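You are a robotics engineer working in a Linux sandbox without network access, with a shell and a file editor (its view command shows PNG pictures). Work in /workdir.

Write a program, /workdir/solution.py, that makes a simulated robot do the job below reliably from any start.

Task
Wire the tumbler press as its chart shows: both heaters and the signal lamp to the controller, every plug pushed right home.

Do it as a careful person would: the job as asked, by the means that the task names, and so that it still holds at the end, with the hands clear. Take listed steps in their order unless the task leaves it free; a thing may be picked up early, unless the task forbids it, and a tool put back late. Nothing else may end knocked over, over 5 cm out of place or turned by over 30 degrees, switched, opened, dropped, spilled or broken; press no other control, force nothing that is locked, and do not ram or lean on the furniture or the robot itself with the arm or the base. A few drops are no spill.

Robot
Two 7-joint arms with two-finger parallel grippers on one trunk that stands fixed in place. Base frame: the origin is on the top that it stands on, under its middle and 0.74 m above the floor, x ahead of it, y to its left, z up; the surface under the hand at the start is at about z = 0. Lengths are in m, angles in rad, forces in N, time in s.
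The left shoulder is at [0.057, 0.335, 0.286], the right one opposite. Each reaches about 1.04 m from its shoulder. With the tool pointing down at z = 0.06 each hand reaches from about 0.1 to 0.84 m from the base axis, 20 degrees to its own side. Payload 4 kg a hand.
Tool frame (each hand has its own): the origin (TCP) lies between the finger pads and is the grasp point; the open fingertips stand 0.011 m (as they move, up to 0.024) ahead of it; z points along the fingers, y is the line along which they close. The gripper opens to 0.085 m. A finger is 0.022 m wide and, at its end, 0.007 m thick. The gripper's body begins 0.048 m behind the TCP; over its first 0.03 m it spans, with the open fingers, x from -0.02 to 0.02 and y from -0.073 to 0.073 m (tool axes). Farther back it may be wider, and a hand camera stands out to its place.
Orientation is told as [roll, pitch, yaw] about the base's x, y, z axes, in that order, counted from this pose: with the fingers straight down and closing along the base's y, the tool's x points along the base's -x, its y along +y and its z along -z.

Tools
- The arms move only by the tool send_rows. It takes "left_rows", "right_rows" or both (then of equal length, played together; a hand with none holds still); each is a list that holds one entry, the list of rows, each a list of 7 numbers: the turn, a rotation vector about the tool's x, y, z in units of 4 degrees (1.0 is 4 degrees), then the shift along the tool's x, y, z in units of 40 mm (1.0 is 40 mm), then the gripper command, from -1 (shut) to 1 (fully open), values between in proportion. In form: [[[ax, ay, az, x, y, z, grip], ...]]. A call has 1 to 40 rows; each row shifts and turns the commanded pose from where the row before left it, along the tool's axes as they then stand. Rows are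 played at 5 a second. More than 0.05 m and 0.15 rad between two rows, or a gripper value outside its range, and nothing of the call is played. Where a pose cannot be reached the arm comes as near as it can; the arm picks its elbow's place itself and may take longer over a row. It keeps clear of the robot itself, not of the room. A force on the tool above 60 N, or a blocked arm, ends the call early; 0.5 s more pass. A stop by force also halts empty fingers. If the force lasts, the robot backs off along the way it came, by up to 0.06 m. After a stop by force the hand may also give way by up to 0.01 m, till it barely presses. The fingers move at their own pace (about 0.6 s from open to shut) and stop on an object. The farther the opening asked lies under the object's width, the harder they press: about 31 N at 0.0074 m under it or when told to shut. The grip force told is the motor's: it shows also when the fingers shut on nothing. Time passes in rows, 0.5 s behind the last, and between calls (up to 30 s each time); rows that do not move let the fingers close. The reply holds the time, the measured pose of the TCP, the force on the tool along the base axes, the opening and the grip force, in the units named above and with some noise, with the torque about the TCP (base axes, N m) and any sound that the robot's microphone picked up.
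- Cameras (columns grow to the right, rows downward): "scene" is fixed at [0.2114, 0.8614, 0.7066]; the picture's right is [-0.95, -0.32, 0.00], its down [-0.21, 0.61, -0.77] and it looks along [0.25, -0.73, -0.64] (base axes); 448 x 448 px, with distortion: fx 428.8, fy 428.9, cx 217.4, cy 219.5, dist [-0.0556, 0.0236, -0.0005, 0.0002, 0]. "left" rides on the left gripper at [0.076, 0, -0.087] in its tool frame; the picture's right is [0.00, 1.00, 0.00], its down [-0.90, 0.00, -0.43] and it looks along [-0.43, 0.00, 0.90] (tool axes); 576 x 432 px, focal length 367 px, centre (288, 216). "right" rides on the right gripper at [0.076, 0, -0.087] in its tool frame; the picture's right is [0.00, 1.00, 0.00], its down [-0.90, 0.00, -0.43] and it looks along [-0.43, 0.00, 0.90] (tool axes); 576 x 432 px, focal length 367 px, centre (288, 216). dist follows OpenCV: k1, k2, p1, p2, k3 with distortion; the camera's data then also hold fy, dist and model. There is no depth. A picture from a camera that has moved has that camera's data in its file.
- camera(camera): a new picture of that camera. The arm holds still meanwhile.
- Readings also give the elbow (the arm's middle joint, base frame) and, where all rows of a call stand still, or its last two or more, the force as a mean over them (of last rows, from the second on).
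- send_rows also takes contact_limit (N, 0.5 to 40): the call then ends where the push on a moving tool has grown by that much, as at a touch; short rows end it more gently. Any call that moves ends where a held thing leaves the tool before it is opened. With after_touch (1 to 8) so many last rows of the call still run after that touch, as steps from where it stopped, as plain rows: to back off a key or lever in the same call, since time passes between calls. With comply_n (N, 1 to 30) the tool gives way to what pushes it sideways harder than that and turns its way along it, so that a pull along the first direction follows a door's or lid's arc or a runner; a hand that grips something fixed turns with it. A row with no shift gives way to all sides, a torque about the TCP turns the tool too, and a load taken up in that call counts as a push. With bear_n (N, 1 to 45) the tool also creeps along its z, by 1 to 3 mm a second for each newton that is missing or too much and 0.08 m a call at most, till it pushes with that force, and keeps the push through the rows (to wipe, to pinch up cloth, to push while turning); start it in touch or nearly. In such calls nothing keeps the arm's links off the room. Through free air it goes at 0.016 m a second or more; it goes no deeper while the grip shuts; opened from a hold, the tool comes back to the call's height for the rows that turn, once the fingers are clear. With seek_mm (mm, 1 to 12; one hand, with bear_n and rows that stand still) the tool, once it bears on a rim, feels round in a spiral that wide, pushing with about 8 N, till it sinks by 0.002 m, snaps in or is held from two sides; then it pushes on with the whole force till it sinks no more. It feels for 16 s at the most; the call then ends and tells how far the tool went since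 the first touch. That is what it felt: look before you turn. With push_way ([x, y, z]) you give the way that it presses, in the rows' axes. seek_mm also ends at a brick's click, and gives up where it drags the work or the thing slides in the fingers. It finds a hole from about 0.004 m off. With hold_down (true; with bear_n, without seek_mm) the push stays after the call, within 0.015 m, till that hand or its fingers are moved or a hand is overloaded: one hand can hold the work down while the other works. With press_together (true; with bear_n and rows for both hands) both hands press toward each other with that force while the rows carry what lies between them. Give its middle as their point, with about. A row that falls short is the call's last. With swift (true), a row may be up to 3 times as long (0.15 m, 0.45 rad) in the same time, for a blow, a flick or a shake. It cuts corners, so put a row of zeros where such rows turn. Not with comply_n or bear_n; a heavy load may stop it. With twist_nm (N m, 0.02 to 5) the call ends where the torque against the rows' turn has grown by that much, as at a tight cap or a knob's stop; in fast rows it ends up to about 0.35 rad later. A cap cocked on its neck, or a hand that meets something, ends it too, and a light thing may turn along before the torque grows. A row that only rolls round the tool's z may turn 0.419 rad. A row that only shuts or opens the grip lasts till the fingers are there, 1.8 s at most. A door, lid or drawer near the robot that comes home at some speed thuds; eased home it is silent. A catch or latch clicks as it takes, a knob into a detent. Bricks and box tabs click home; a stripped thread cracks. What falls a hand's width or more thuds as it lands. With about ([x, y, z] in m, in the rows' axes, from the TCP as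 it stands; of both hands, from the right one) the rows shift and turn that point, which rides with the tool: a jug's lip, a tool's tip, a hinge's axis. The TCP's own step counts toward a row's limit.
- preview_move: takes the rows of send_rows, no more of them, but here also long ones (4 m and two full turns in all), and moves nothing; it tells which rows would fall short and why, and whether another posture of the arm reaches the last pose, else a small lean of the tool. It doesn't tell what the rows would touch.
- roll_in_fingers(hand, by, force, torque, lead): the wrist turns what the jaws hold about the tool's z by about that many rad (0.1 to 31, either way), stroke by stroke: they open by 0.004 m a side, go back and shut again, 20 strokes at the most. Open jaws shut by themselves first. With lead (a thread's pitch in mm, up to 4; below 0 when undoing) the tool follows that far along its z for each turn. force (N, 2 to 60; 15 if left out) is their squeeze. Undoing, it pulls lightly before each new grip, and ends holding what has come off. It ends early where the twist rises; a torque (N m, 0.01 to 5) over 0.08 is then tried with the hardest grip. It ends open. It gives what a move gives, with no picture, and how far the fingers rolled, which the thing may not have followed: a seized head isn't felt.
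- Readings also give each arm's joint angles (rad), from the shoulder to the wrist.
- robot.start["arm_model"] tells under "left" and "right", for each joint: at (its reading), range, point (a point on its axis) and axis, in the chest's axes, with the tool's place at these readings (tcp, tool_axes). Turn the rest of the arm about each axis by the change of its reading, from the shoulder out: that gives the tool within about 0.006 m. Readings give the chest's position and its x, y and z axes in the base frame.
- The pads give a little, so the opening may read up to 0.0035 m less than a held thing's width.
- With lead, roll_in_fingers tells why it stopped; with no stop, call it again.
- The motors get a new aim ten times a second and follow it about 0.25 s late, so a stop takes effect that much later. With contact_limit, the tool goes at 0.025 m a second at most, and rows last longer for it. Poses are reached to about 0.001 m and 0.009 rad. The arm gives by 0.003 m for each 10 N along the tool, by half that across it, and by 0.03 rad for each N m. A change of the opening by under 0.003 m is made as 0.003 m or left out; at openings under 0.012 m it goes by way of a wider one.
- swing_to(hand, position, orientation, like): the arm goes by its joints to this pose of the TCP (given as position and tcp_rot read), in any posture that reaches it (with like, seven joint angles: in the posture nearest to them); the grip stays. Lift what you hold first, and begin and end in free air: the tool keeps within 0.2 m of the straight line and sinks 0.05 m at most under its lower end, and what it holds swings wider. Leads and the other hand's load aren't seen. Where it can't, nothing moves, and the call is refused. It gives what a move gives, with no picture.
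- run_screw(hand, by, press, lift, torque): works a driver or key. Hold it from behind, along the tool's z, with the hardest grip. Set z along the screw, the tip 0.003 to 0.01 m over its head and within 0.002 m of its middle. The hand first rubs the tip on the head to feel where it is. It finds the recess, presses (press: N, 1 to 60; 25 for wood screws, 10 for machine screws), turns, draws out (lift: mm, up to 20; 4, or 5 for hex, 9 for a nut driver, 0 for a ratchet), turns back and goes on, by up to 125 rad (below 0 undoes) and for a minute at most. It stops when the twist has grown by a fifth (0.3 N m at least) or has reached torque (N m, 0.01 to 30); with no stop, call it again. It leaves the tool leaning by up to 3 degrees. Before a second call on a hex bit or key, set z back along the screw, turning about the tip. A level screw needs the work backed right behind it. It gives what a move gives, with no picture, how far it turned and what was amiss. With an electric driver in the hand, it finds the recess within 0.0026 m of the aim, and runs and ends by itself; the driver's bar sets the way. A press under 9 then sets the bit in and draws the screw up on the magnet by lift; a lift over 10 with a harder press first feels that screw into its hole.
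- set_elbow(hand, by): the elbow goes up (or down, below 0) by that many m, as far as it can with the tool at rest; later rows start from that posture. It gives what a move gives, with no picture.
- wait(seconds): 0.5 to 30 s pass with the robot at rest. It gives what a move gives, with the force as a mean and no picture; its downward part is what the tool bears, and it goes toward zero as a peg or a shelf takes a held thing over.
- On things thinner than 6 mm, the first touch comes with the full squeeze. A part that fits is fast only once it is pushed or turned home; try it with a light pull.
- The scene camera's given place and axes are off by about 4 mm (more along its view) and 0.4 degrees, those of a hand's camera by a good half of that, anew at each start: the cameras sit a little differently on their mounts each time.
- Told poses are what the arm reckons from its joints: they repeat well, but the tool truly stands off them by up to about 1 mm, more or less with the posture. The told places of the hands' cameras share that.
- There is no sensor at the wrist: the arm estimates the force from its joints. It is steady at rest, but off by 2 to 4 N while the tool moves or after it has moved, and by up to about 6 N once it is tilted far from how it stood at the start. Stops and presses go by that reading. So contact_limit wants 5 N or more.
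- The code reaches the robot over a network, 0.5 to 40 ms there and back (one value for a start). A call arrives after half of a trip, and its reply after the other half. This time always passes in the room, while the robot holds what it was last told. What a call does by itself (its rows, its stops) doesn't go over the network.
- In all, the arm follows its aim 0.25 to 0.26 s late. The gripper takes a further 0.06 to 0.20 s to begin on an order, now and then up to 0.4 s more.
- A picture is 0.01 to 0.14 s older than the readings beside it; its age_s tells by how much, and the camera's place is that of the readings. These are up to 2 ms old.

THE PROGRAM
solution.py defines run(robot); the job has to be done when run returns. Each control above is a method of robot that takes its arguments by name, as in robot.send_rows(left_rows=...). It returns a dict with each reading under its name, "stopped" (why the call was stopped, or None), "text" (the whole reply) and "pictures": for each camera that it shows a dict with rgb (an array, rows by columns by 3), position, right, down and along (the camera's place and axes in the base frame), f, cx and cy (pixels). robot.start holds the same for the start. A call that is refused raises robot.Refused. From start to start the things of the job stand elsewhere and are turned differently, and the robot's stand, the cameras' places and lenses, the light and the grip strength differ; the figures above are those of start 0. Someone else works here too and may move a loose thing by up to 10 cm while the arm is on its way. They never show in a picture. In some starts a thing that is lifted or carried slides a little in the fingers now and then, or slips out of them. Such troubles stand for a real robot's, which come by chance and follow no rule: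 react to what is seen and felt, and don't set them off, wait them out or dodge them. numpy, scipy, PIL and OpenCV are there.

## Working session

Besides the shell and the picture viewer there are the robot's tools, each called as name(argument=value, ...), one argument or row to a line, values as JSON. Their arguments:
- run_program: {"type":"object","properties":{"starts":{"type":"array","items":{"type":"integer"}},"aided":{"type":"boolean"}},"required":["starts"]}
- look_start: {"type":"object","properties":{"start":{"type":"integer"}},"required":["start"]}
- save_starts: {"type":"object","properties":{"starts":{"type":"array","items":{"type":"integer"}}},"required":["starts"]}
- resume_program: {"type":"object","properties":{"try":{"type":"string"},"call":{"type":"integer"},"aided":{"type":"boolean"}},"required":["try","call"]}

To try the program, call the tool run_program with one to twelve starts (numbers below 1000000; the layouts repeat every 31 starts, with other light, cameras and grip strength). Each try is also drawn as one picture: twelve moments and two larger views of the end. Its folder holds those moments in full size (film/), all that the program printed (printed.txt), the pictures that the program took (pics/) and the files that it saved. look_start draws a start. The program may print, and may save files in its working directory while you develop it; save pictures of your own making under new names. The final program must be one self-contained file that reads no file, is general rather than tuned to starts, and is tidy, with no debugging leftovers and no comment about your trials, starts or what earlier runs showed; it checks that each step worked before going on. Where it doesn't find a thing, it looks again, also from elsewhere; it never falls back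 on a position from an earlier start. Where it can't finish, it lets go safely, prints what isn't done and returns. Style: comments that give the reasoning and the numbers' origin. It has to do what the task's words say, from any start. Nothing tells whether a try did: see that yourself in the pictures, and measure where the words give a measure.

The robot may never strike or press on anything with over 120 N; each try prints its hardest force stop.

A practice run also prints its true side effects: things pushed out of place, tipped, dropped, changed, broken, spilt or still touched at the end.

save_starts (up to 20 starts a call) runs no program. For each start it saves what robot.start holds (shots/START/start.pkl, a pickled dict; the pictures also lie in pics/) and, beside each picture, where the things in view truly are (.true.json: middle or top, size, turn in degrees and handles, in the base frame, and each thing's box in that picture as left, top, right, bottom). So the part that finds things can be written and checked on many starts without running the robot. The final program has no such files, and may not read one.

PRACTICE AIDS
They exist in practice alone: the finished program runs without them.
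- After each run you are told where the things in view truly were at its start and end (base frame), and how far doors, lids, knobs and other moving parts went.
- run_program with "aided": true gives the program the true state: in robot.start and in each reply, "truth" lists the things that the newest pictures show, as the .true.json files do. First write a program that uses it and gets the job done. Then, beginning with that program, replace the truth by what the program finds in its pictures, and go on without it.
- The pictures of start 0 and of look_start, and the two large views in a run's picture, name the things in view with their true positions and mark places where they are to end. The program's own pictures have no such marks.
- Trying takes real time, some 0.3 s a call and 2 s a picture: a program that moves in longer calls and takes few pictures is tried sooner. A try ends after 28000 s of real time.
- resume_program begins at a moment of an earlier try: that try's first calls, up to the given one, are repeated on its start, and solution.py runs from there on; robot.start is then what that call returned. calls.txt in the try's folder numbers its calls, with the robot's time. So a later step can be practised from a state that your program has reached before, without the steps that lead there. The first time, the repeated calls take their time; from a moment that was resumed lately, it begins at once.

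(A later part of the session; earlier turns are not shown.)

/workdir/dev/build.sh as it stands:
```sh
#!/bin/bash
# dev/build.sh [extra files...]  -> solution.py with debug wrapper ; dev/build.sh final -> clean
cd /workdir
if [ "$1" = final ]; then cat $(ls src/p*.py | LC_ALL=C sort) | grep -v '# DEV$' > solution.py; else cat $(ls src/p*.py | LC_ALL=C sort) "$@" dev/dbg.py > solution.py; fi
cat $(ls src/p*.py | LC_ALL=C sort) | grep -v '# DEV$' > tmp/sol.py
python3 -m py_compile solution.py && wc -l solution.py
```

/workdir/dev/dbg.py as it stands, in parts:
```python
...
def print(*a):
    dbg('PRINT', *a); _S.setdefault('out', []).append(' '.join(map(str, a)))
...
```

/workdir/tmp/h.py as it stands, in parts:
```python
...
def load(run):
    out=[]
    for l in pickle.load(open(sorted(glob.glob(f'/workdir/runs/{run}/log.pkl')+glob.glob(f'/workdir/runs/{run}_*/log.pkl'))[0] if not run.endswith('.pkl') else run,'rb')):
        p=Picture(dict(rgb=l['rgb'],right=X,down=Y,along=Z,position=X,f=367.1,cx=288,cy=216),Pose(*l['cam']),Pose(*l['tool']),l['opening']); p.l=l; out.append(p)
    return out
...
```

View /workdir/tmp/m.png

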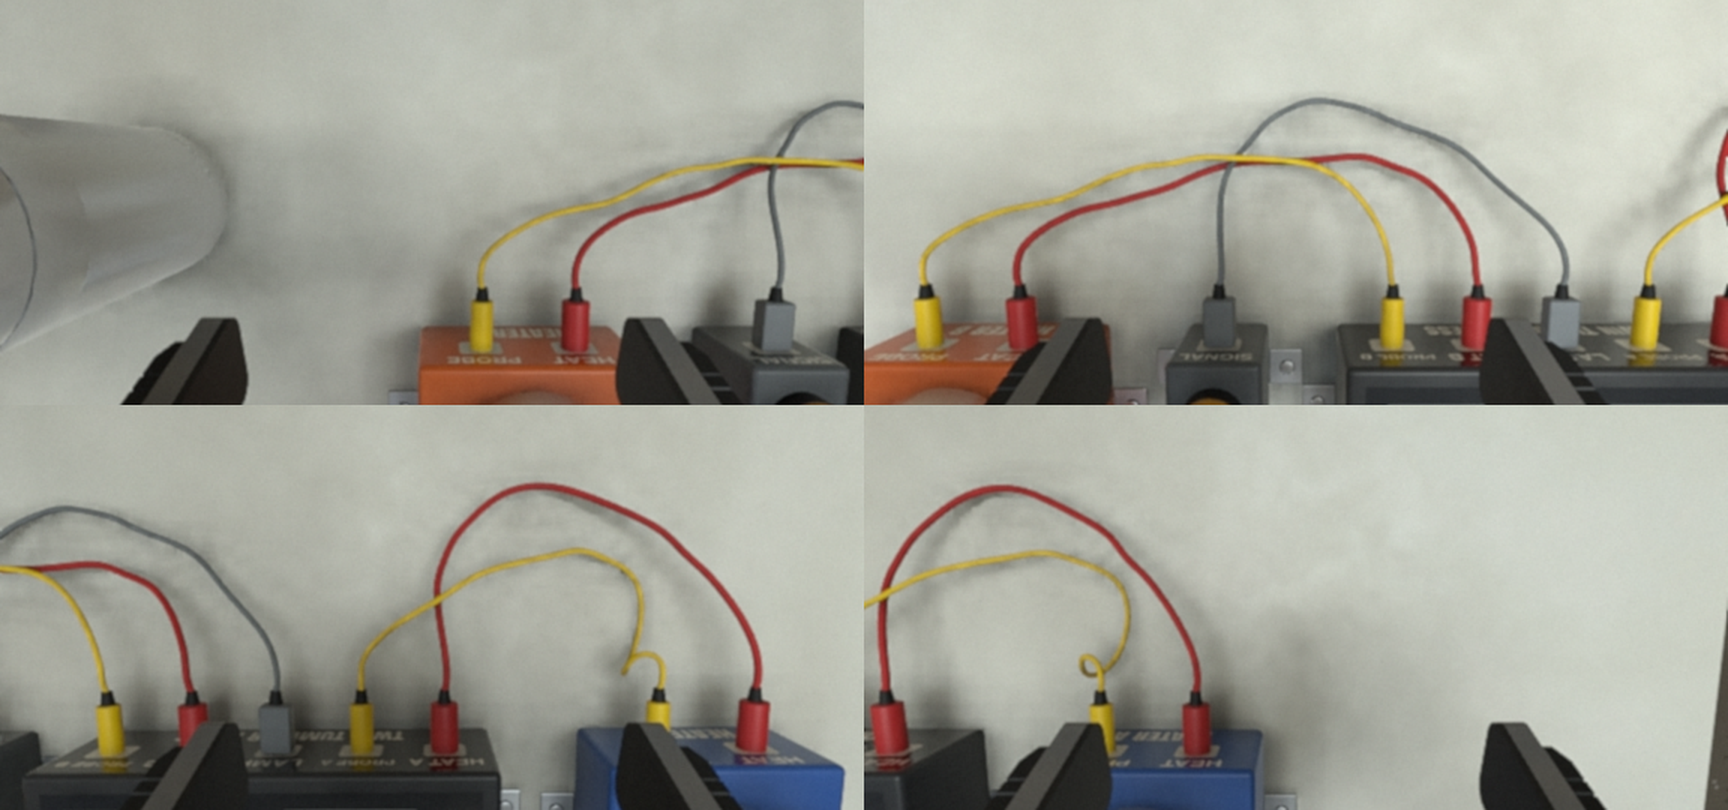

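run_program(
  starts=[112,113,114,115,116,117,118,119,120,121,122,123],
)

```text
start 112: the program ran to its end; ended at 941 s after 527 calls; force stops 0; side effects: none; picture: runs/029_start112/film.png
truly, at the start (base frame, m): heater lead middle [0.598, -0.198, 0.004]; heater plug middle [0.735, -0.325, 0.008], turned -133.0 degrees; heater plug middle [0.461, -0.071, 0.008], turned 47.0 degrees; probe lead middle [0.716, -0.172, 0.003]; probe plug middle [0.859, -0.295, 0.006], turned -131.0 degrees; probe plug middle [0.574, -0.047, 0.006], turned 49.0 degrees; lamp lead middle [0.62, 0.013, 0.003]; lamp plug middle [0.754, -0.117, 0.006], turned -134.0 degrees; lamp plug middle [0.486, 0.143, 0.006], turned 46.0 degrees; heater lead middle [0.43, 0.109, 0.005]; heater plug middle [0.515, -0.057, 0.008], turned -153.0 degrees; heater plug middle [0.345, 0.276, 0.008], turned 28.0 degrees; probe lead middle [0.378, 0.169, 0.003]; probe plug middle [0.515, 0.039, 0.007], turned -134.0 degrees; probe plug middle [0.242, 0.299, 0.007], turned 47.0 degrees
truly, at the end (base frame, m): heater lead middle [0.668, -0.176, 0.028]; heater plug middle [0.675, -0.31, 0.045], turned 136.0 degrees; heater plug middle [0.551, -0.186, 0.045], turned 135.0 degrees; probe lead middle [0.631, -0.14, 0.023]; probe plug middle [0.636, -0.274, 0.045], turned 134.0 degrees; probe plug middle [0.516, -0.154, 0.045], turned 134.0 degrees; lamp lead middle [0.468, 0.019, 0.024]; lamp plug middle [0.483, -0.118, 0.045], turned 135.0 degrees; lamp plug middle [0.345, 0.02, 0.045], turned 135.0 degrees; heater lead middle [0.411, 0.051, 0.027]; heater plug middle [0.449, -0.084, 0.045], turned 135.0 degrees; heater plug middle [0.266, 0.1, 0.045], turned 133.0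 degrees; probe lead middle [0.375, 0.087, 0.029]; probe plug middle [0.414, -0.052, 0.045], turned 135.0 degrees; probe plug middle [0.226, 0.136, 0.045], turned 134.0 degrees
All ten plugs are home.

start 113: the program ran to its end; ended at 1172 s after 613 calls; force stops 0; side effects: none; picture: runs/029_start113/film.png
truly, at the start (base frame, m): heater lead middle [0.68, -0.28, 0.004]; heater plug middle [0.791, -0.431, 0.008], turned -144.0 degrees; heater plug middle [0.57, -0.13, 0.008], turned 36.0 degrees; probe lead middle [0.638, -0.076, 0.003]; probe plug middle [0.754, -0.225, 0.006], turned -142.0 degrees; probe plug middle [0.523, 0.074, 0.006], turned 38.0 degrees; lamp lead middle [0.598, 0.013, 0.003]; lamp plug middle [0.722, -0.126, 0.006], turned -138.0 degrees; lamp plug middle [0.474, 0.153, 0.006], turned 42.0 degrees; heater lead middle [0.359, 0.135, 0.01]; heater plug middle [0.485, -0.005, 0.008], turned 37.0 degrees; heater plug middle [0.233, 0.274, 0.008], turned -140.0 degrees; probe lead middle [0.381, 0.056, 0.003]; probe plug middle [0.49, -0.098, 0.007], turned -145.0 degrees; probe plug middle [0.286, 0.217, 0.006], turned 25.0 degrees
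truly, at the end (base frame, m): heater lead middle [0.668, -0.178, 0.025]; heater plug middle [0.676, -0.31, 0.045], turned 133.0 degrees; heater plug middle [0.551, -0.186, 0.045], turned 135.0 degrees; probe lead middle [0.623, -0.138, 0.026]; probe plug middle [0.636, -0.274, 0.045], turned 134.0 degrees; probe plug middle [0.516, -0.154, 0.045], turned 134.0 degrees; lamp lead middle [0.47, 0.019, 0.025]; lamp plug middle [0.483, -0.118, 0.045], turned 135.0 degrees; lamp plug middle [0.346, 0.02, 0.045], turned 133.0 degrees; heater lead middle [0.406, 0.062, 0.032]; heater plug middle [0.449, -0.084, 0.045], turned -45.0 degrees; heater plug middle [0.266, 0.1, 0.045], turned -46.0 degrees; probe lead middle [0.367, 0.086, 0.028]; probe plug middle [0.414, -0.052, 0.045], turned 135.0 degrees; probe plug middle [0.226, 0.136, 0.045], turned 137.0 degrees
controller PROBE B: carrying ended early: stopped in row 1 (right hand): the held thing left the tool; the commanded pose is now the measured one
All ten plugs are home.

start 114: the program ran to its end; ended at 1162 s after 618 calls; force stops 0; side effects: none; picture: runs/029_start114/film.png
truly, at the start (base frame, m): heater lead middle [0.589, -0.173, 0.004]; heater plug middle [0.731, -0.294, 0.008], turned -131.0 degrees; heater plug middle [0.447, -0.051, 0.008], turned 49.0 degrees; probe lead middle [0.7, -0.303, 0.003]; probe plug middle [0.814, -0.454, 0.006], turned -143.0 degrees; probe plug middle [0.588, -0.151, 0.006], turned 35.0 degrees; lamp lead middle [0.614, -0.002, 0.004]; lamp plug middle [0.728, -0.149, 0.006], turned -143.0 degrees; lamp plug middle [0.503, 0.148, 0.006], turned 40.0 degrees; heater lead middle [0.358, 0.144, 0.004]; heater plug middle [0.529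, 0.067, 0.008], turned -109.0 degrees; heater plug middle [0.195, 0.234, 0.008], turned 61.0 degrees; probe lead middle [0.509, 0.109, 0.003]; probe plug middle [0.658, -0.002, 0.006], turned -134.0 degrees; probe plug middle [0.354, 0.212, 0.006], turned 63.0 degrees
truly, at the end (base frame, m): heater lead middle [0.67, -0.176, 0.029]; heater plug middle [0.675, -0.31, 0.045], turned 136.0 degrees; heater plug middle [0.551, -0.186, 0.045], turned 133.0 degrees; probe lead middle [0.631, -0.141, 0.022]; probe plug middle [0.636, -0.274, 0.045], turned 135.0 degrees; probe plug middle [0.515, -0.153, 0.045], turned 136.0 degrees; lamp lead middle [0.468, 0.019, 0.024]; lamp plug middle [0.483, -0.118, 0.045], turned 135.0 degrees; lamp plug middle [0.346, 0.02, 0.045], turned 135.0 degrees; heater lead middle [0.411, 0.054, 0.031]; heater plug middle [0.449, -0.084, 0.045], turned 135.0 degrees; heater plug middle [0.265, 0.1, 0.045], turned 135.0 degrees; probe lead middle [0.374, 0.089, 0.036]; probe plug middle [0.414, -0.052, 0.045], turned 135.0 degrees; probe plug middle [0.225, 0.137, 0.045], turned 136.0 degrees
heater B PROBE: the pin did not find its hole
All ten plugs are home.

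start 115: the program ran to its end; ended at 1045 s after 576 calls; force stops 0; side effects: none; picture: runs/029_start115/film.png
truly, at the start (base frame, m): heater lead middle [0.49, -0.171, 0.004]; heater plug middle [0.614, -0.312, 0.008], turned -139.0 degrees; heater plug middle [0.367, -0.031, 0.008], turned 41.0 degrees; probe lead middle [0.544, -0.083, 0.003]; probe plug middle [0.674, -0.22, 0.006], turned -137.0 degrees; probe plug middle [0.415, 0.055, 0.006], turned 43.0 degrees; lamp lead middle [0.359, 0.112, 0.004]; lamp plug middle [0.473, -0.036, 0.006], turned -142.0 degrees; lamp plug middle [0.258, 0.27, 0.006], turned 25.0 degrees; heater lead middle [0.161, 0.187, 0.004]; heater plug middle [0.327, 0.101, 0.008], turned -117.0 degrees; heater plug middle [-0.004, 0.274, 0.008], turned 63.0 degrees; probe lead middle [0.333, 0.194, 0.003]; probe plug middle [0.491, 0.089, 0.006], turned -124.0 degrees; probe plug middle [0.177, 0.3, 0.006], turned 50.0 degrees
truly, at the end (base frame, m): heater lead middle [0.527, -0.107, 0.026]; heater plug middle [0.534, -0.24, 0.045], turned 135.0 degrees; heater plug middle [0.41, -0.115, 0.045], turned 135.0 degrees; probe lead middle [0.494, -0.071, 0.024]; probe plug middle [0.494, -0.203, 0.045], turned 134.0 degrees; probe plug middle [0.374, -0.083, 0.045], turned 135.0 degrees; lamp lead middle [0.331, 0.082, 0.021]; lamp plug middle [0.342, -0.047, 0.045], turned 135.0 degrees; lamp plug middle [0.204, 0.091, 0.045], turned 135.0 degrees; heater lead middle [0.266, 0.122, 0.023]; heater plug middle [0.308, -0.013, 0.045], turned 135.0 degrees; heater plug middle [0.124, 0.171, 0.045], turned 135.0 degrees; probe lead middle [0.23, 0.158, 0.025]; probe plug middle [0.272, 0.019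, 0.045], turned 135.0 degrees; probe plug middle [0.084, 0.207, 0.045], turned 135.0 degrees
All ten plugs are home.

start 116: the program ran to its end; ended at 925 s after 495 calls; force stops 0; side effects: none; picture: runs/029_start116/film.png
truly, at the start (base frame, m): heater lead middle [0.666, -0.209, 0.004]; heater plug middle [0.807, -0.331, 0.008], turned -131.0 degrees; heater plug middle [0.524, -0.087, 0.008], turned 49.0 degrees; probe lead middle [0.704, -0.133, 0.003]; probe plug middle [0.842, -0.263, 0.006], turned -134.0 degrees; probe plug middle [0.568, -0.002, 0.006], turned 46.0 degrees; lamp lead middle [0.591, 0.032, 0.003]; lamp plug middle [0.733, -0.089, 0.006], turned -130.0 degrees; lamp plug middle [0.448, 0.153, 0.006], turned 50.0 degrees; heater lead middle [0.328, 0.086, 0.004]; heater plug middle [0.464, -0.041, 0.008], turned -133.0 degrees; heater plug middle [0.191, 0.213, 0.008], turned 47.0 degrees; probe lead middle [0.364, 0.201, 0.003]; probe plug middle [0.475, 0.048, 0.007], turned -144.0 degrees; probe plug middle [0.254, 0.354, 0.007], turned 36.0 degrees
truly, at the end (base frame, m): heater lead middle [0.669, -0.178, 0.025]; heater plug middle [0.676, -0.31, 0.045], turned 134.0 degrees; heater plug middle [0.551, -0.186, 0.045], turned 135.0 degrees; probe lead middle [0.634, -0.14, 0.024]; probe plug middle [0.636, -0.273, 0.045], turned 136.0 degrees; probe plug middle [0.515, -0.153, 0.045], turned 135.0 degrees; lamp lead middle [0.469, 0.019, 0.025]; lamp plug middle [0.483, -0.118, 0.045], turned 135.0 degrees; lamp plug middle [0.345, 0.02, 0.045], turned 135.0 degrees; heater lead middle [0.411, 0.055, 0.03]; heater plug middle [0.449, -0.083, 0.045], turned 137.0 degrees; heater plug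 middle [0.266, 0.1, 0.045], turned 134.0 degrees; probe lead middle [0.374, 0.089, 0.032]; probe plug middle [0.414, -0.051, 0.045], turned 136.0 degrees; probe plug middle [0.226, 0.136, 0.045], turned 135.0 degrees
All ten plugs are home.

start 117: the program ran to its end; ended at 1339 s after 676 calls; force stops 1, the hardest at 60 N; side effects: none; picture: runs/029_start117/film.png
truly, at the start (base frame, m): heater lead middle [0.59, -0.212, 0.004]; heater plug middle [0.71, -0.356, 0.008], turned -141.0 degrees; heater plug middle [0.474, -0.065, 0.008], turned 34.0 degrees; probe lead middle [0.581, -0.274, 0.003]; probe plug middle [0.715, -0.407, 0.006], turned -135.0 degrees; probe plug middle [0.449, -0.139, 0.006], turned 45.0 degrees; lamp lead middle [0.486, -0.048, 0.003]; lamp plug middle [0.614, -0.183, 0.006], turned -138.0 degrees; lamp plug middle [0.352, 0.079, 0.007], turned 53.0 degrees; heater lead middle [0.201, 0.115, 0.004]; heater plug middle [0.332, -0.017, 0.008], turned -135.0 degrees; heater plug middle [0.069, 0.248, 0.008], turned 45.0 degrees; probe lead middle [0.301, 0.172, 0.003]; probe plug middle [0.403, 0.016, 0.006], turned -149.0 degrees; probe plug middle [0.194, 0.326, 0.006], turned 35.0 degrees
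truly, at the end (base frame, m): heater lead middle [0.598, -0.177, 0.028]; heater plug middle [0.605, -0.31, 0.045], turned 136.0 degrees; heater plug middle [0.48, -0.186, 0.045], turned 135.0 degrees; probe lead middle [0.565, -0.142, 0.026]; probe plug middle [0.565, -0.274, 0.045], turned 135.0 degrees; probe plug middle [0.445, -0.153, 0.045], turned 135.0 degrees; lamp lead middle [0.399, -0.04, 0.016]; lamp plug middle [0.413, -0.118, 0.045], turned 135.0 degrees; lamp plug middle [0.33, 0.081, 0.008], turned 56.0 degrees; heater lead middle [0.336, 0.048, 0.023]; heater plug middle [0.378, -0.084, 0.045], turned 136.0 degrees; heater plug middle [0.195, 0.1, 0.045], turned 134.0 degrees; probe lead middle [0.303, 0.089, 0.025]; probe plug middle [0.343, -0.052, 0.045], turned 135.0 degrees; probe plug middle [0.156, 0.137, 0.045], turned 134.0 degrees
lamp SIGNAL: the fingers closed to 19.8 mm
the arm was stopped: out of reach
the arm was stopped: out of reach
the hand has caught on something
the hand has caught on something
the hand has caught on something
the hand has caught on something
the hand has caught on something
the hand has caught on something
the hand has caught on something
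the hand has caught on something
the hand has caught on something
the hand has caught on something
the hand has caught on something
the hand has caught on something
the hand has caught on something
the hand has caught on something
the hand has caught on something
the hand has caught on something
the hand has caught on something
the hand has caught on something
the hand has caught on something
the hand has caught on something
the hand has caught on something
the hand has caught on something
the hand has caught on something
the hand has caught on something
the hand has caught on something
the hand has caught on something
the hand has caught on something
the hand has caught on something
the hand has caught on something
the hand has caught on something
the hand has caught on something
the hand has caught on something
the hand has caught on something
the hand has caught on something
the hand has caught on something
the hand has caught on something
the hand has caught on something
lamp SIGNAL: the fingers closed to 30.0 mm
lamp SIGNAL: a finger has come down on something
lamp SIGNAL: the fingers closed to 0.0 mm
lamp SIGNAL: a finger has come down on something
Not done: lamp SIGNAL

start 118: the program ran to its end; ended at 1199 s after 644 calls; force stops 0; side effects: none; picture: runs/029_start118/film.png
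truly, at the start (base frame, m): heater lead middle [0.586, -0.235, 0.004]; heater plug middle [0.71, -0.375, 0.008], turned -139.0 degrees; heater plug middle [0.463, -0.095, 0.008], turned 41.0 degrees; probe lead middle [0.611, -0.3, 0.003]; probe plug middle [0.744, -0.434, 0.006], turned -135.0 degrees; probe plug middle [0.478, -0.165, 0.006], turned 45.0 degrees; lamp lead middle [0.435, 0.078, 0.003]; lamp plug middle [0.572, -0.048, 0.006], turned -133.0 degrees; lamp plug middle [0.297, 0.204, 0.006], turned 47.0 degrees; heater lead middle [0.23, 0.109, 0.004]; heater plug middle [0.381, -0.002, 0.008], turned -126.0 degrees; heater plug middle [0.08, 0.22, 0.008], turned 54.0 degrees; probe lead middle [0.348, 0.127, 0.003]; probe plug middle [0.471, -0.016, 0.007], turned -139.0 degrees; probe plug middle [0.224, 0.27, 0.007], turned 41.0 degrees
truly, at the end (base frame, m): heater lead middle [0.599, -0.178, 0.026]; heater plug middle [0.605, -0.31, 0.045], turned 134.0 degrees; heater plug middle [0.48, -0.186, 0.045], turned 135.0 degrees; probe lead middle [0.565, -0.142, 0.024]; probe plug middle [0.565, -0.274, 0.045], turned 134.0 degrees; probe plug middle [0.445, -0.154, 0.045], turned 134.0 degrees; lamp lead middle [0.398, 0.019, 0.025]; lamp plug middle [0.413, -0.118, 0.045], turned 135.0 degrees; lamp plug middle [0.275, 0.02, 0.045], turned 135.0 degrees; heater lead middle [0.34, 0.054, 0.03]; heater plug middle [0.379, -0.084, 0.045], turned 135.0 degrees; heater plug middle [0.195, 0.1, 0.045], turned 135.0 degrees; probe lead middle [0.303, 0.089, 0.031]; probe plug middle [0.343, -0.052, 0.045], turned 135.0 degrees; probe plug middle [0.155, 0.136, 0.045], turned 135.0 degrees
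heater A HEAT: a finger has come down on something
heater A PROBE: the fingers closed to 0.0 mm
heater A HEAT: a finger has come down on something
heater A PROBE: the plug sits badly in the fingers
All ten plugs are home.

start 119: the program ran to its end; ended at 970 s after 521 calls; force stops 0; side effects: none; picture: runs/029_start119/film.png
truly, at the start (base frame, m): heater lead middle [0.576, -0.228, 0.004]; heater plug middle [0.714, -0.354, 0.008], turned -132.0 degrees; heater plug middle [0.438, -0.102, 0.008], turned 48.0 degrees; probe lead middle [0.628, -0.141, 0.003]; probe plug middle [0.773, -0.262, 0.006], turned -130.0 degrees; probe plug middle [0.483, -0.019, 0.006], turned 50.0 degrees; lamp lead middle [0.498, 0.073, 0.003]; lamp plug middle [0.633, -0.056, 0.006], turned -134.0 degrees; lamp plug middle [0.363, 0.201, 0.006], turned 46.0 degrees; heater lead middle [0.25, 0.072, 0.004]; heater plug middle [0.386, -0.055, 0.008], turned -133.0 degrees; heater plug middle [0.113, 0.2, 0.008], turned 47.0 degrees; probe lead middle [0.309, 0.208, 0.003]; probe plug middle [0.436, 0.069, 0.007], turned -137.0 degrees; probe plug middle [0.181, 0.348, 0.007], turned 43.0 degrees
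truly, at the end (base frame, m): heater lead middle [0.598, -0.177, 0.026]; heater plug middle [0.605, -0.31, 0.045], turned 135.0 degrees; heater plug middle [0.481, -0.186, 0.045], turned 134.0 degrees; probe lead middle [0.564, -0.141, 0.025]; probe plug middle [0.565, -0.274, 0.045], turned 134.0 degrees; probe plug middle [0.445, -0.154, 0.045], turned 134.0 degrees; lamp lead middle [0.397, 0.019, 0.025]; lamp plug middle [0.413, -0.118, 0.045], turned 136.0 degrees; lamp plug middle [0.275, 0.02, 0.045], turned 136.0 degrees; heater lead middle [0.34, 0.054, 0.03]; heater plug middle [0.379, -0.084, 0.045], turned 135.0 degrees; heater plug middle [0.195, 0.1, 0.045], turned 135.0 degrees; probe lead middle [0.303, 0.089, 0.031]; probe plug middle [0.343, -0.051, 0.045], turned 136.0 degrees; probe plug middle [0.155, 0.136, 0.045], turned 135.0 degrees
All ten plugs are home.

start 120: the program ran to its end; ended at 1015 s after 557 calls; force stops 0; side effects: none; picture: runs/029_start120/film.png
truly, at the start (base frame, m): heater lead middle [0.591, -0.252, 0.004]; heater plug middle [0.7, -0.404, 0.008], turned -145.0 degrees; heater plug middle [0.483, -0.1, 0.008], turned 35.0 degrees; probe lead middle [0.636, -0.175, 0.003]; probe plug middle [0.752, -0.324, 0.006], turned -142.0 degrees; probe plug middle [0.521, -0.024, 0.006], turned 38.0 degrees; lamp lead middle [0.462, 0.077, 0.003]; lamp plug middle [0.586, -0.062, 0.006], turned -138.0 degrees; lamp plug middle [0.338, 0.217, 0.006], turned 42.0 degrees; heater lead middle [0.264, 0.123, 0.004]; heater plug middle [0.386, -0.018, 0.008], turned -139.0 degrees; heater plug middle [0.142, 0.265, 0.008], turned 41.0 degrees; probe lead middle [0.313, 0.202, 0.003]; probe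 plug middle [0.43, 0.054, 0.007], turned -142.0 degrees; probe plug middle [0.196, 0.35, 0.007], turned 38.0 degrees
truly, at the end (base frame, m): heater lead middle [0.599, -0.178, 0.026]; heater plug middle [0.605, -0.31, 0.045], turned 135.0 degrees; heater plug middle [0.481, -0.186, 0.045], turned 133.0 degrees; probe lead middle [0.565, -0.142, 0.024]; probe plug middle [0.565, -0.274, 0.045], turned 134.0 degrees; probe plug middle [0.445, -0.154, 0.045], turned 134.0 degrees; lamp lead middle [0.393, 0.02, 0.023]; lamp plug middle [0.412, -0.117, 0.045], turned 135.0 degrees; lamp plug middle [0.275, 0.02, 0.045], turned 136.0 degrees; heater lead middle [0.342, 0.053, 0.03]; heater plug middle [0.379, -0.084, 0.045], turned 135.0 degrees; heater plug middle [0.195, 0.1, 0.045], turned 133.0 degrees; probe lead middle [0.304, 0.088, 0.032]; probe plug middle [0.343, -0.052, 0.045], turned 135.0 degrees; probe plug middle [0.155, 0.136, 0.045], turned 134.0 degrees
All ten plugs are home.

start 121: the program ran to its end; ended at 1128 s after 599 calls; force stops 0; side effects: none; picture: runs/029_start121/film.png
truly, at the start (base frame, m): heater lead middle [0.608, -0.215, 0.004]; heater plug middle [0.721, -0.364, 0.008], turned -143.0 degrees; heater plug middle [0.495, -0.066, 0.008], turned 37.0 degrees; probe lead middle [0.691, -0.281, 0.003]; probe plug middle [0.797, -0.438, 0.006], turned -146.0 degrees; probe plug middle [0.586, -0.124, 0.006], turned 34.0 degrees; lamp lead middle [0.594, -0.082, 0.004]; lamp plug middle [0.722, -0.218, 0.006], turned -138.0 degrees; lamp plug middle [0.461, 0.048, 0.006], turned 49.0 degrees; heater lead middle [0.438, 0.088, 0.004]; heater plug middle [0.556, -0.057, 0.008], turned -140.0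 degrees; heater plug middle [0.32, 0.233, 0.008], turned 39.0 degrees; probe lead middle [0.293, 0.027, 0.003]; probe plug middle [0.428, -0.105, 0.007], turned -135.0 degrees; probe plug middle [0.159, 0.16, 0.007], turned 45.0 degrees
truly, at the end (base frame, m): heater lead middle [0.632, -0.211, 0.026]; heater plug middle [0.64, -0.345, 0.045], turned 136.0 degrees; heater plug middle [0.516, -0.221, 0.045], turned 135.0 degrees; probe lead middle [0.599, -0.176, 0.024]; probe plug middle [0.6, -0.309, 0.045], turned 135.0 degrees; probe plug middle [0.48, -0.189, 0.045], turned 135.0 degrees; lamp lead middle [0.419, -0.067, 0.027]; lamp plug middle [0.448, -0.153, 0.045], turned 135.0 degrees; lamp plug middle [0.31, -0.015, 0.045], turned 135.0 degrees; heater lead middle [0.359, 0.013, 0.03]; heater plug middle [0.414, -0.119, 0.045], turned 135.0 degrees; heater plug middle [0.23, 0.065, 0.045], turned 136.0 degrees; probe lead middle [0.337, 0.052, 0.029]; probe plug middle [0.378, -0.087, 0.045], turned 135.0 degrees; probe plug middle [0.19, 0.101, 0.045], turned 136.0 degrees
lamp SIGNAL: a cable lies across the plug
All ten plugs are home.

start 122: the program ran to its end; ended at 1121 s after 589 calls; force stops 0; side effects: none; picture: runs/029_start122/film.png
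truly, at the start (base frame, m): heater lead middle [0.592, -0.195, 0.004]; heater plug middle [0.727, -0.323, 0.008], turned -134.0 degrees; heater plug middle [0.456, -0.066, 0.008], turned 46.0 degrees; probe lead middle [0.703, -0.151, 0.003]; probe plug middle [0.844, -0.278, 0.006], turned -132.0 degrees; probe plug middle [0.564, -0.024, 0.006], turned 48.0 degrees; lamp lead middle [0.538, 0.061, 0.003]; lamp plug middle [0.678, -0.062, 0.006], turned -131.0 degrees; lamp plug middle [0.398, 0.184, 0.006], turned 49.0 degrees; heater lead middle [0.36, 0.088, 0.004]; heater plug middle [0.506, -0.028, 0.008], turned -128.0 degrees; heater plug middle [0.214, 0.205, 0.008], turned 52.0 degrees; probe lead middle [0.505, 0.13, 0.003]; probe plug middle [0.645, 0.003, 0.007], turned -132.0 degrees; probe plug middle [0.365, 0.257, 0.007], turned 48.0 degrees
truly, at the end (base frame, m): heater lead middle [0.668, -0.175, 0.03]; heater plug middle [0.675, -0.31, 0.045], turned 136.0 degrees; heater plug middle [0.551, -0.186, 0.045], turned 135.0 degrees; probe lead middle [0.648, -0.155, 0.023]; probe plug middle [0.636, -0.273, 0.045], turned 136.0 degrees; probe plug middle [0.515, -0.153, 0.045], turned 135.0 degrees; lamp lead middle [0.464, 0.016, 0.022]; lamp plug middle [0.483, -0.117, 0.045], turned 136.0 degrees; lamp plug middle [0.345, 0.02, 0.045], turned 134.0 degrees; heater lead middle [0.412, 0.054, 0.03]; heater plug middle [0.449, -0.084, 0.045], turned 136.0 degrees; heater plug middle [0.266, 0.1, 0.045], turned 133.0 degrees; probe lead middle [0.374, 0.089, 0.033]; probe plug middle [0.414, -0.052, 0.045], turned 135.0 degrees; probe plug middle [0.226, 0.136, 0.045], turned 135.0 degrees
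controller HEAT B: the fingers closed to 1.9 mm
controller HEAT A: dragging ended early: stopped in row 3 (right hand): the force on the tool changed by as much as was asked; the commanded pose now lies on the row's line, as far along as the tool got
controller HEAT A: dragging ended early: stopped in row 9 (right hand): the force on the tool changed by as much as was asked; the commanded pose now lies on the row's line, as far along as the tool got
All ten plugs are home.

start 123: the program ran to its end; ended at 1057 s after 561 calls; force stops 0; side effects: none; picture: runs/029_start123/film.png
truly, at the start (base frame, m): heater lead middle [0.559, -0.192, 0.004]; heater plug middle [0.701, -0.314, 0.008], turned -131.0 degrees; heater plug middle [0.418, -0.07, 0.008], turned 49.0 degrees; probe lead middle [0.668, -0.229, 0.003]; probe plug middle [0.777, -0.384, 0.006], turned -145.0 degrees; probe plug middle [0.561, -0.074, 0.006], turned 35.0 degrees; lamp lead middle [0.562, -0.043, 0.003]; lamp plug middle [0.68, -0.188, 0.006], turned -141.0 degrees; lamp plug middle [0.444, 0.101, 0.006], turned 39.0 degrees; heater lead middle [0.291, 0.076, 0.004]; heater plug middle [0.439, -0.038, 0.008], turned -127.0 degrees; heater plug middle [0.143, 0.189, 0.008], turned 53.0 degrees; probe lead middle [0.448, 0.122, 0.003]; probe plug middle [0.583, -0.009, 0.007], turned -134.0 degrees; probe plug middle [0.312, 0.254, 0.007], turned 46.0 degrees
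truly, at the end (base frame, m): heater lead middle [0.597, -0.177, 0.027]; heater plug middle [0.605, -0.31, 0.045], turned 135.0 degrees; heater plug middle [0.48, -0.186, 0.045], turned 135.0 degrees; probe lead middle [0.565, -0.142, 0.025]; probe plug middle [0.565, -0.274, 0.045], turned 134.0 degrees; probe plug middle [0.445, -0.154, 0.045], turned 135.0 degrees; lamp lead middle [0.399, 0.018, 0.025]; lamp plug middle [0.413, -0.118, 0.045], turned 135.0 degrees; lamp plug middle [0.275, 0.02, 0.045], turned 134.0 degrees; heater lead middle [0.34, 0.054, 0.03]; heater plug middle [0.379, -0.084, 0.045], turned 135.0 degrees; heater plug middle [0.195, 0.1, 0.045], turned 135.0 degrees; probe lead middle [0.304, 0.089, 0.031]; probe plug middle [0.343, -0.052, 0.045], turned 135.0 degrees; probe plug middle [0.155, 0.136, 0.045], turned 134.0 degrees
lamp SIGNAL: the cable is not where it was seen
All ten plugs are home.
```

```bash
cd /workdir; ls runs/029_start117 runs/029_start117/film; ls runs/029_start117/pics | wc -l;  ls runs/029_start117/pics | grep png | sort -n | tr '\n' ' '; grep -v -E "send_rows$|camera$" runs/029_start117/calls.txt | head -30
```

```text
runs/029_start117:
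calls.txt
film
film.png
pics
printed.txt
solution.py

runs/029_start117/film:
00_0s.png
01_45s.png
02_99s.png
03_142s.png
04_216s.png
05_303s.png
06_432s.png
07_604s.png
08_833s.png
09_980s.png
10_1152s.png
11_1339s.png
300
000_left.png 000_right.png 000_scene.png 003_left.png 004_right.png 010_right.png 013_right.png 015_right.png 017_right.png 020_right.png 022_right.png 026_right.png 028_right.png 031_right.png 033_right.png 037_right.png 052_right.png 055_right.png 057_right.png 060_right.png 064_right.png 081_right.png 083_right.png 086_right.png 088_right.png 092_right.png 105_right.png 107_right.png 109_right.png 112_right.png 115_right.png 121_right.png 140_right.png 142_right.png 144_right.png 146_right.png 150_right.png 156_right.png 173_right.png 175_right.png 177_right.png 179_right.png 183_right.png 194_right.png 196_right.png 198_right.png 200_right.png 204_right.png 218_right.png 220_right.png 222_right.png 224_right.png 227_right.png 243_right.png 245_right.png 247_right.png 249_right.png 251_right.png 253_right.png 255_right.png 258_right.png 263_right.png 265_right.png 267_right.png 350_right.png 352_right.png 354_right.png 356_right.png 358_right.png 361_right.png 363_right.png 365_right.png 367_right.png 369_right.png 371_right.png 374_right.png 380_right.png 399_right.png 401_right.png 404_right.png 406_right.png 408_right.png 410_right.png 412_right.png 414_right.png 416_right.png 418_right.png 420_right.png 423_right.png 429_right.png 449_right.png 451_right.png 453_right.png 455_right.png 458_right.png 472_right.png 474_right.png 476_right.png 478_right.png 481_right.png 486_right.png 505_right.png 507_right.png 509_right.png 511_right.png 514_right.png 526_right.png 528_right.png 530_right.png 532_right.png 535_right.png 541_right.png 560_right.png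 562_right.png 564_right.png 566_right.png 570_right.png 579_right.png 596_right.png 598_right.png 600_right.png 603_right.png 606_right.png 611_right.png 626_right.png 628_right.png 630_right.png 633_right.png 636_right.png 645_right.png 647_right.png 649_right.png 651_right.png 654_right.png 660_right.png 679_right.png 681_right.png 683_right.png 685_right.png 688_right.png 696_right.png 699_right.png 701_right.png 703_right.png 706_right.png 716_right.png 718_right.png 720_right.png 722_right.png 725_right.png 6 19.1 s swing_to
```

View /workdir/runs/029_start117/film.png

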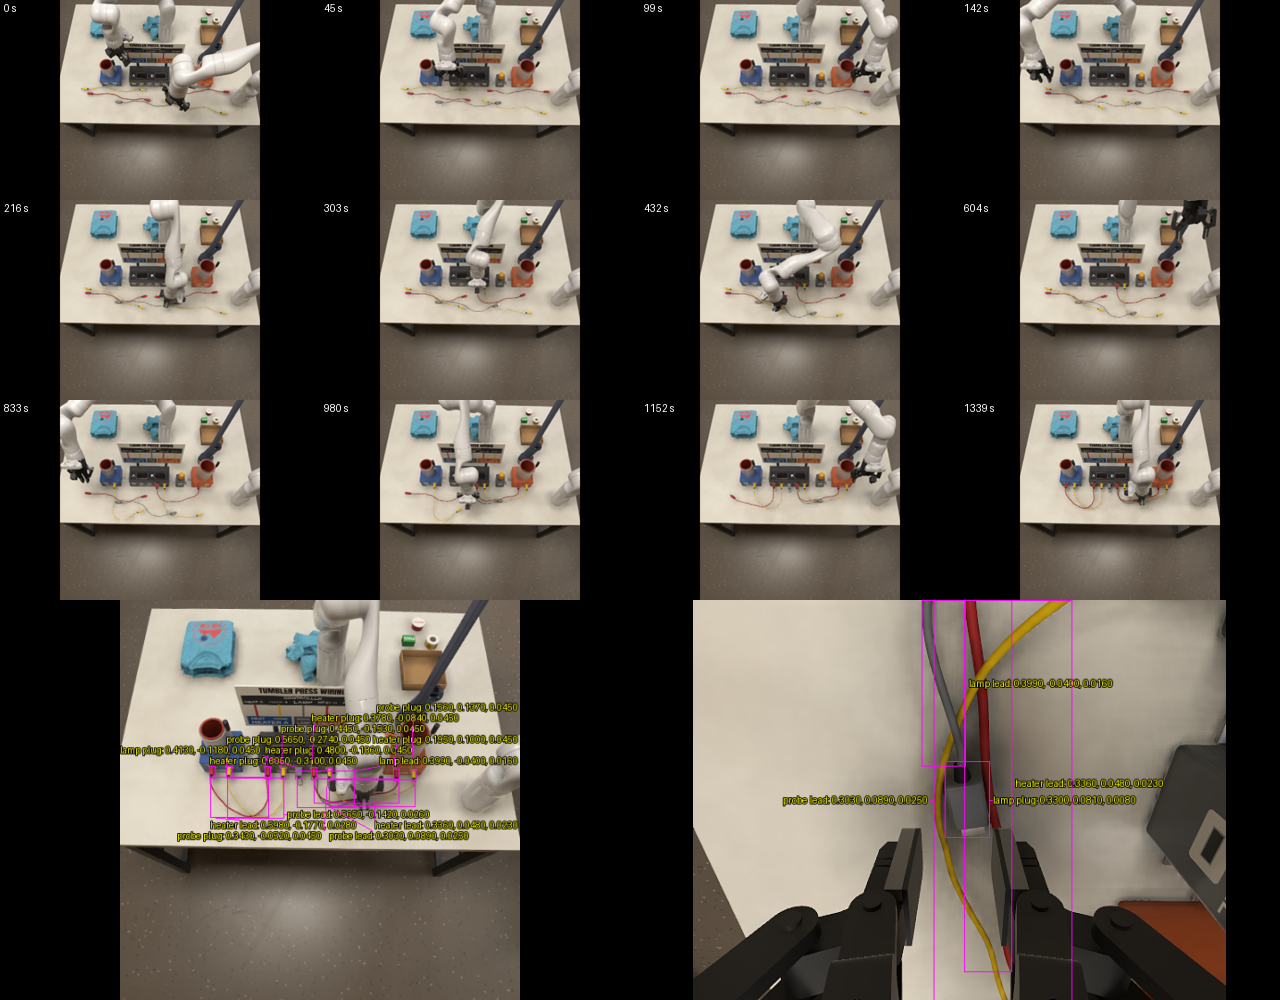

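```bash
cd /workdir && sed -n '222,345p' runs/029_start117/calls.txt | tr '\n' ';' | sed 's/send_rows/r/g; s/camera/CAM/g'; echo; python3 - <<'E'
from PIL import Image
d='/workdir/runs/029_start117/'
fs=['film/05_303s.png','film/06_432s.png','film/07_604s.png']
ims=[Image.open(d+f).convert('RGB') for f in fs]
print([i.size for i in ims])
ps=[Image.open(d+f'pics/{n}_right.png').convert('RGB').resize((448,336)) for n in (255,258,263,265,267,350)]
m=Image.new('RGB',(448*3,448+336*2))
for i,im in enumerate(ims): m.paste(im.resize((448,448)),(448*i,0))
for i,im in enumerate(ps): m.paste(im,(448*(i%3),448+336*(i//3)))
m.save('/workdir/tmp/m.png')
E
for n in 249 251 253 255 258 263 265 267 350; do python3 -c "
import json;j=json.load(open('runs/029_start117/pics/${n}_right.json'));print($n,j['position'],j['along'],j.get('time'))"; done
```

```text
222 487.8 s CAM;223 490.5 s r;224 491.9 s r;225 505.9 s r;226 506.8 s r;227 506.9 s CAM;228 510.0 s r;229 510.0 s CAM;230 512.9 s r;231 512.9 s CAM;232 514.8 s r;233 516.7 s r;234 517.8 s r;235 519.7 s r;236 520.9 s r;237 522.8 s r;238 523.6 s r;239 525.6 s r;240 526.4 s r;241 528.4 s r;242 529.3 s r;243 531.3 s r;244 532.4 s r;245 534.4 s r;246 535.1 s r;247 536.1 s r;248 536.9 s r;249 538.3 s r;250 539.1 s r;251 540.5 s r;252 541.4 s r;253 542.8 s r;254 543.6 s r;255 545.1 s r;256 546.0 s r;257 547.0 s r;258 548.5 s r;259 549.6 s r;260 550.5 s r;261 551.5 s r;262 553.0 s r;263 554.1 s r;264 555.0 s r;265 556.0 s r;266 556.9 s r;267 557.9 s r;268 558.8 s r;269 559.8 s r;270 560.6 s r;271 561.7 s r;272 562.5 s r;273 563.6 s r;274 564.9 s r;275 566.3 s r;276 567.9 s r;277 569.0 s r;278 570.5 s r;279 572.7 s r;280 574.2 s r;281 574.9 s r;282 575.6 s r;283 577.0 s r;284 578.0 s r;285 579.1 s r;286 580.0 s r;287 580.9 s r;288 582.3 s r;289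 584.1 s r;290 585.0 s r;291 586.4 s r;292 587.5 s r;293 588.2 s r;294 589.0 s r;295 590.1 s r;296 591.6 s r;297 592.7 s r;298 594.2 s r;299 595.2 s r;300 596.1 s r;301 597.1 s r;302 598.6 s r;303 599.7 s r;304 600.4 s r;305 601.1 s r;306 601.9 s r;307 604.2 s r;308 618.2 s r;309 619.1 s r;310 619.1 s CAM;311 622.2 s r;312 622.2 s CAM;313 625.3 s r;314 625.3 s CAM;315 628.2 s r;316 628.2 s CAM;317 631.2 s r;318 631.2 s CAM;319 636.7 s r;320 636.8 s CAM;321 640.2 s r;322 640.2 s CAM;323 642.9 s r;324 642.9 s CAM;325 645.6 s r;326 645.6 s CAM;327 648.4 s r;328 648.4 s CAM;329 651.1 s r;330 651.2 s CAM;331 656.0 s r;332 660.6 s r;333 660.6 s CAM;334 662.0 s r;335 663.5 s r;336 664.8 s r;337 670.7 s r;338 670.7 s CAM;339 674.7 s r;340 675.6 s r;341 676.6 s r;342 677.5 s r;343 678.4 s r;344 679.8 s r;345 681.9 s r;
[(640, 400), (640, 400), (640, 400)]
249 [0.2059, 0.2276, 0.3478] [-0.0965, -0.1025, -0.9901] None
251 [0.1648, 0.1847, 0.3887] [-0.0647, -0.0654, -0.9958] None
253 [0.6737, -0.3248, 0.3875] [-0.0644, -0.0662, -0.9957] None
255 [0.7869, -0.2114, 0.2979] [-0.277, -0.2723, -0.9215] None
258 [0.6586, -0.0848, 0.2988] [-0.2679, -0.2691, -0.9251] None
263 [0.7159, -0.2815, 0.3488] [-0.1013, -0.1079, -0.989] None
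265 [0.5442, -0.1132, 0.3492] [-0.0958, -0.0999, -0.9904] None
267 [0.3768, 0.0589, 0.3506] [-0.1051, -0.1029, -0.9891] None
350 [0.207, 0.2283, 0.3495] [-0.0993, -0.1027, -0.9898] None
```

View /workdir/tmp/m.png

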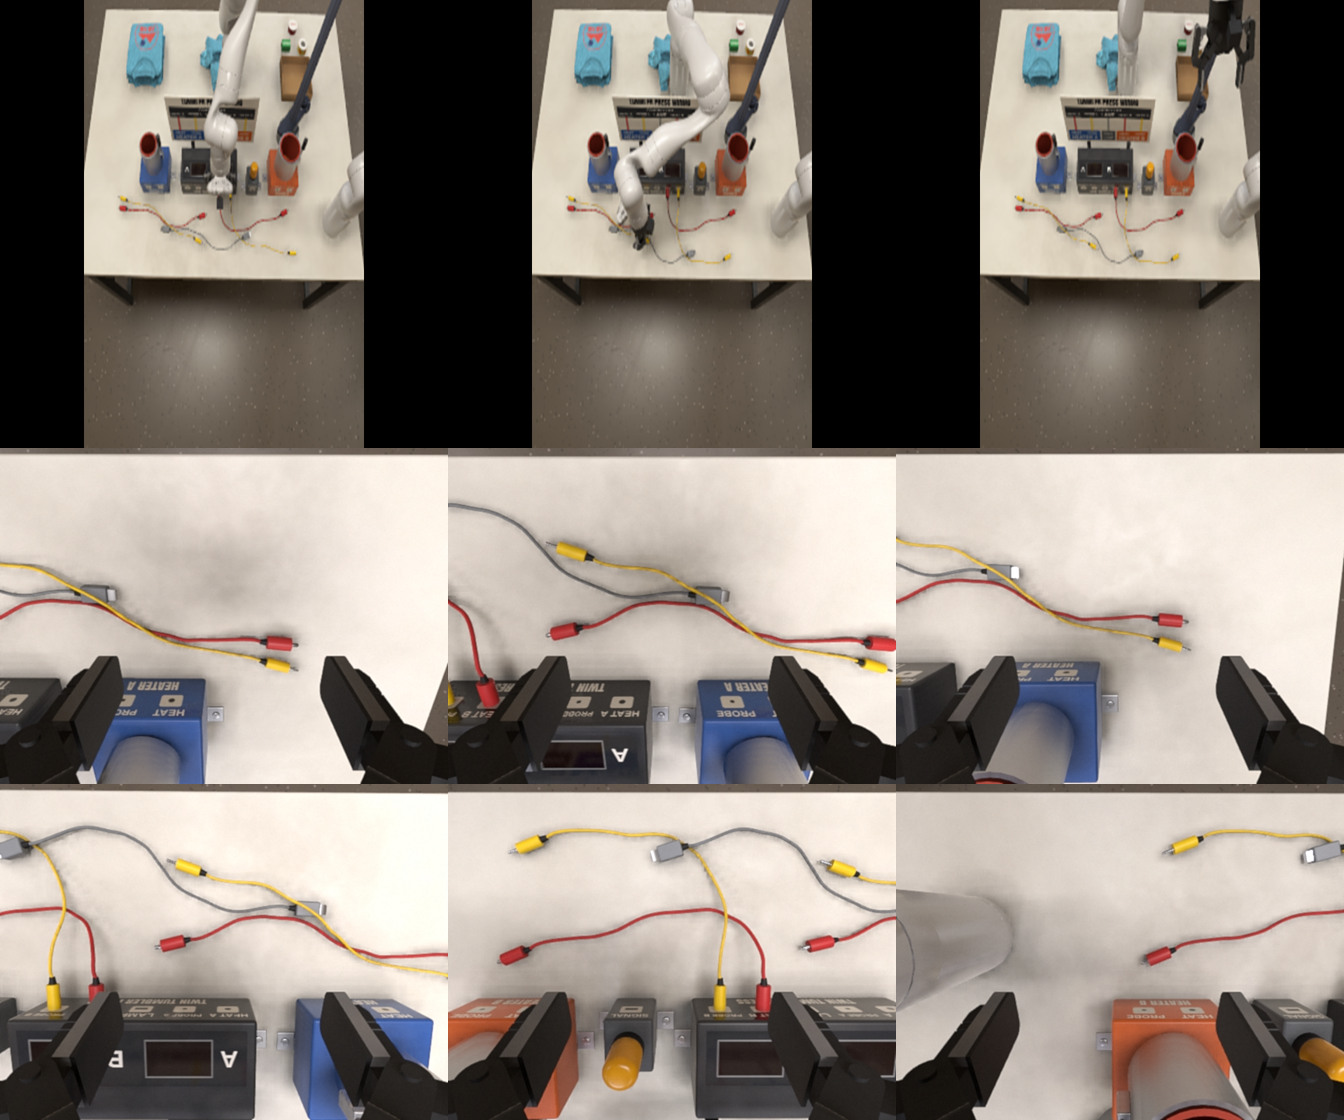

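```bash
cd /workdir && cp solution.py tmp/final_v2.py && dev/build.sh && cat tmp/elb.py && python3 - <<'E'
import pickle,numpy as np
s=pickle.load(open('/workdir/shots/24/start.pkl','rb'))
np.set_printoptions(precision=3,suppress=True)
for side in ('left','right'):
    m=s['arm_model'][side]
    print(side, m if not isinstance(m,dict) else {k:(v if k!='joints' else '') for k,v in m.items()})
    for j in m['joints']: print(j)
E
```

```text
1789 solution.py
from ch import *
import glob,pickle
B=BOXES
for d in sorted(sum([glob.glob('/workdir/runs/'+p+'*') for p in sys.argv[1:]],[])):
    J=pickle.load(open(d+'/joints.pkl','rb')); fr=Pose(*pickle.load(open(d+'/log.pkl','rb'))[-1]['frame']); best=(9,); Q=[]
    for c,n,q,el,p,rot,f,w,sh in J:
        if c<20: continue
        R=fr.R.T@Rotation.from_euler('xyz',rot).as_matrix()@FINGERS_DOWN; wr=p+R@WRIST; Q.append(q)
        pts=np.vstack([np.linspace(sh,el,20),np.linspace(el,wr,20)])[:,None]
        cl=np.linalg.norm(np.maximum(np.maximum(B[:,0]-pts,pts-B[:,1]),0),axis=-1).min()
        best=min(best,(round(cl,3),c,round(el[2],2)))
    Q=np.array(Q); print(d[14:],best,Q.min(0).round(1),Q.max(0).round(1))
left {'at': [0.34697, 0.19373, -0.39043, 1.44321, 0.0733, 1.51948, 2.40716], 'range': [[-3.05433, 3.05433], [-2.19911, 2.19911], [-3.05433, 3.05433], [0.03491, 2.53073], [-3.05433, 3.05433], [-2.04204, 2.04204], [-3.05433, 3.05433]], 'point': [[0.06, 0.33, -0.1283], [0.0618, 0.3351, 0.0], [0.1021, 0.3273, 0.2065], [0.1359, 0.3088, 0.4134], [0.2862, 0.1645, 0.4031], [0.3645, 0.0935, 0.3976], [0.3644, 0.0934, 0.2302]], 'axis': [[0.0, 0.0, -1.0], [0.34, 0.9404, 0.0], [0.181, -0.0655, 0.9813], [0.6656, 0.7427, -0.0733], [0.7411, -0.6694, -0.0516], [0.6703, 0.7421, -0.0001], [-0.0003, 0.0002, -1.0]], 'slides': [False, False, False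, False, False, False, False], 'tcp': [0.3643, 0.0934, 0.0881], 'tool_axes': [[-1.0, 0.0002, 0.0003], [0.0002, 1.0, 0.0002], [-0.0003, 0.0002, -1.0]]}Traceback (most recent call last):
  File "<stdin>", line 7, in <module>
KeyError: 'joints'
```

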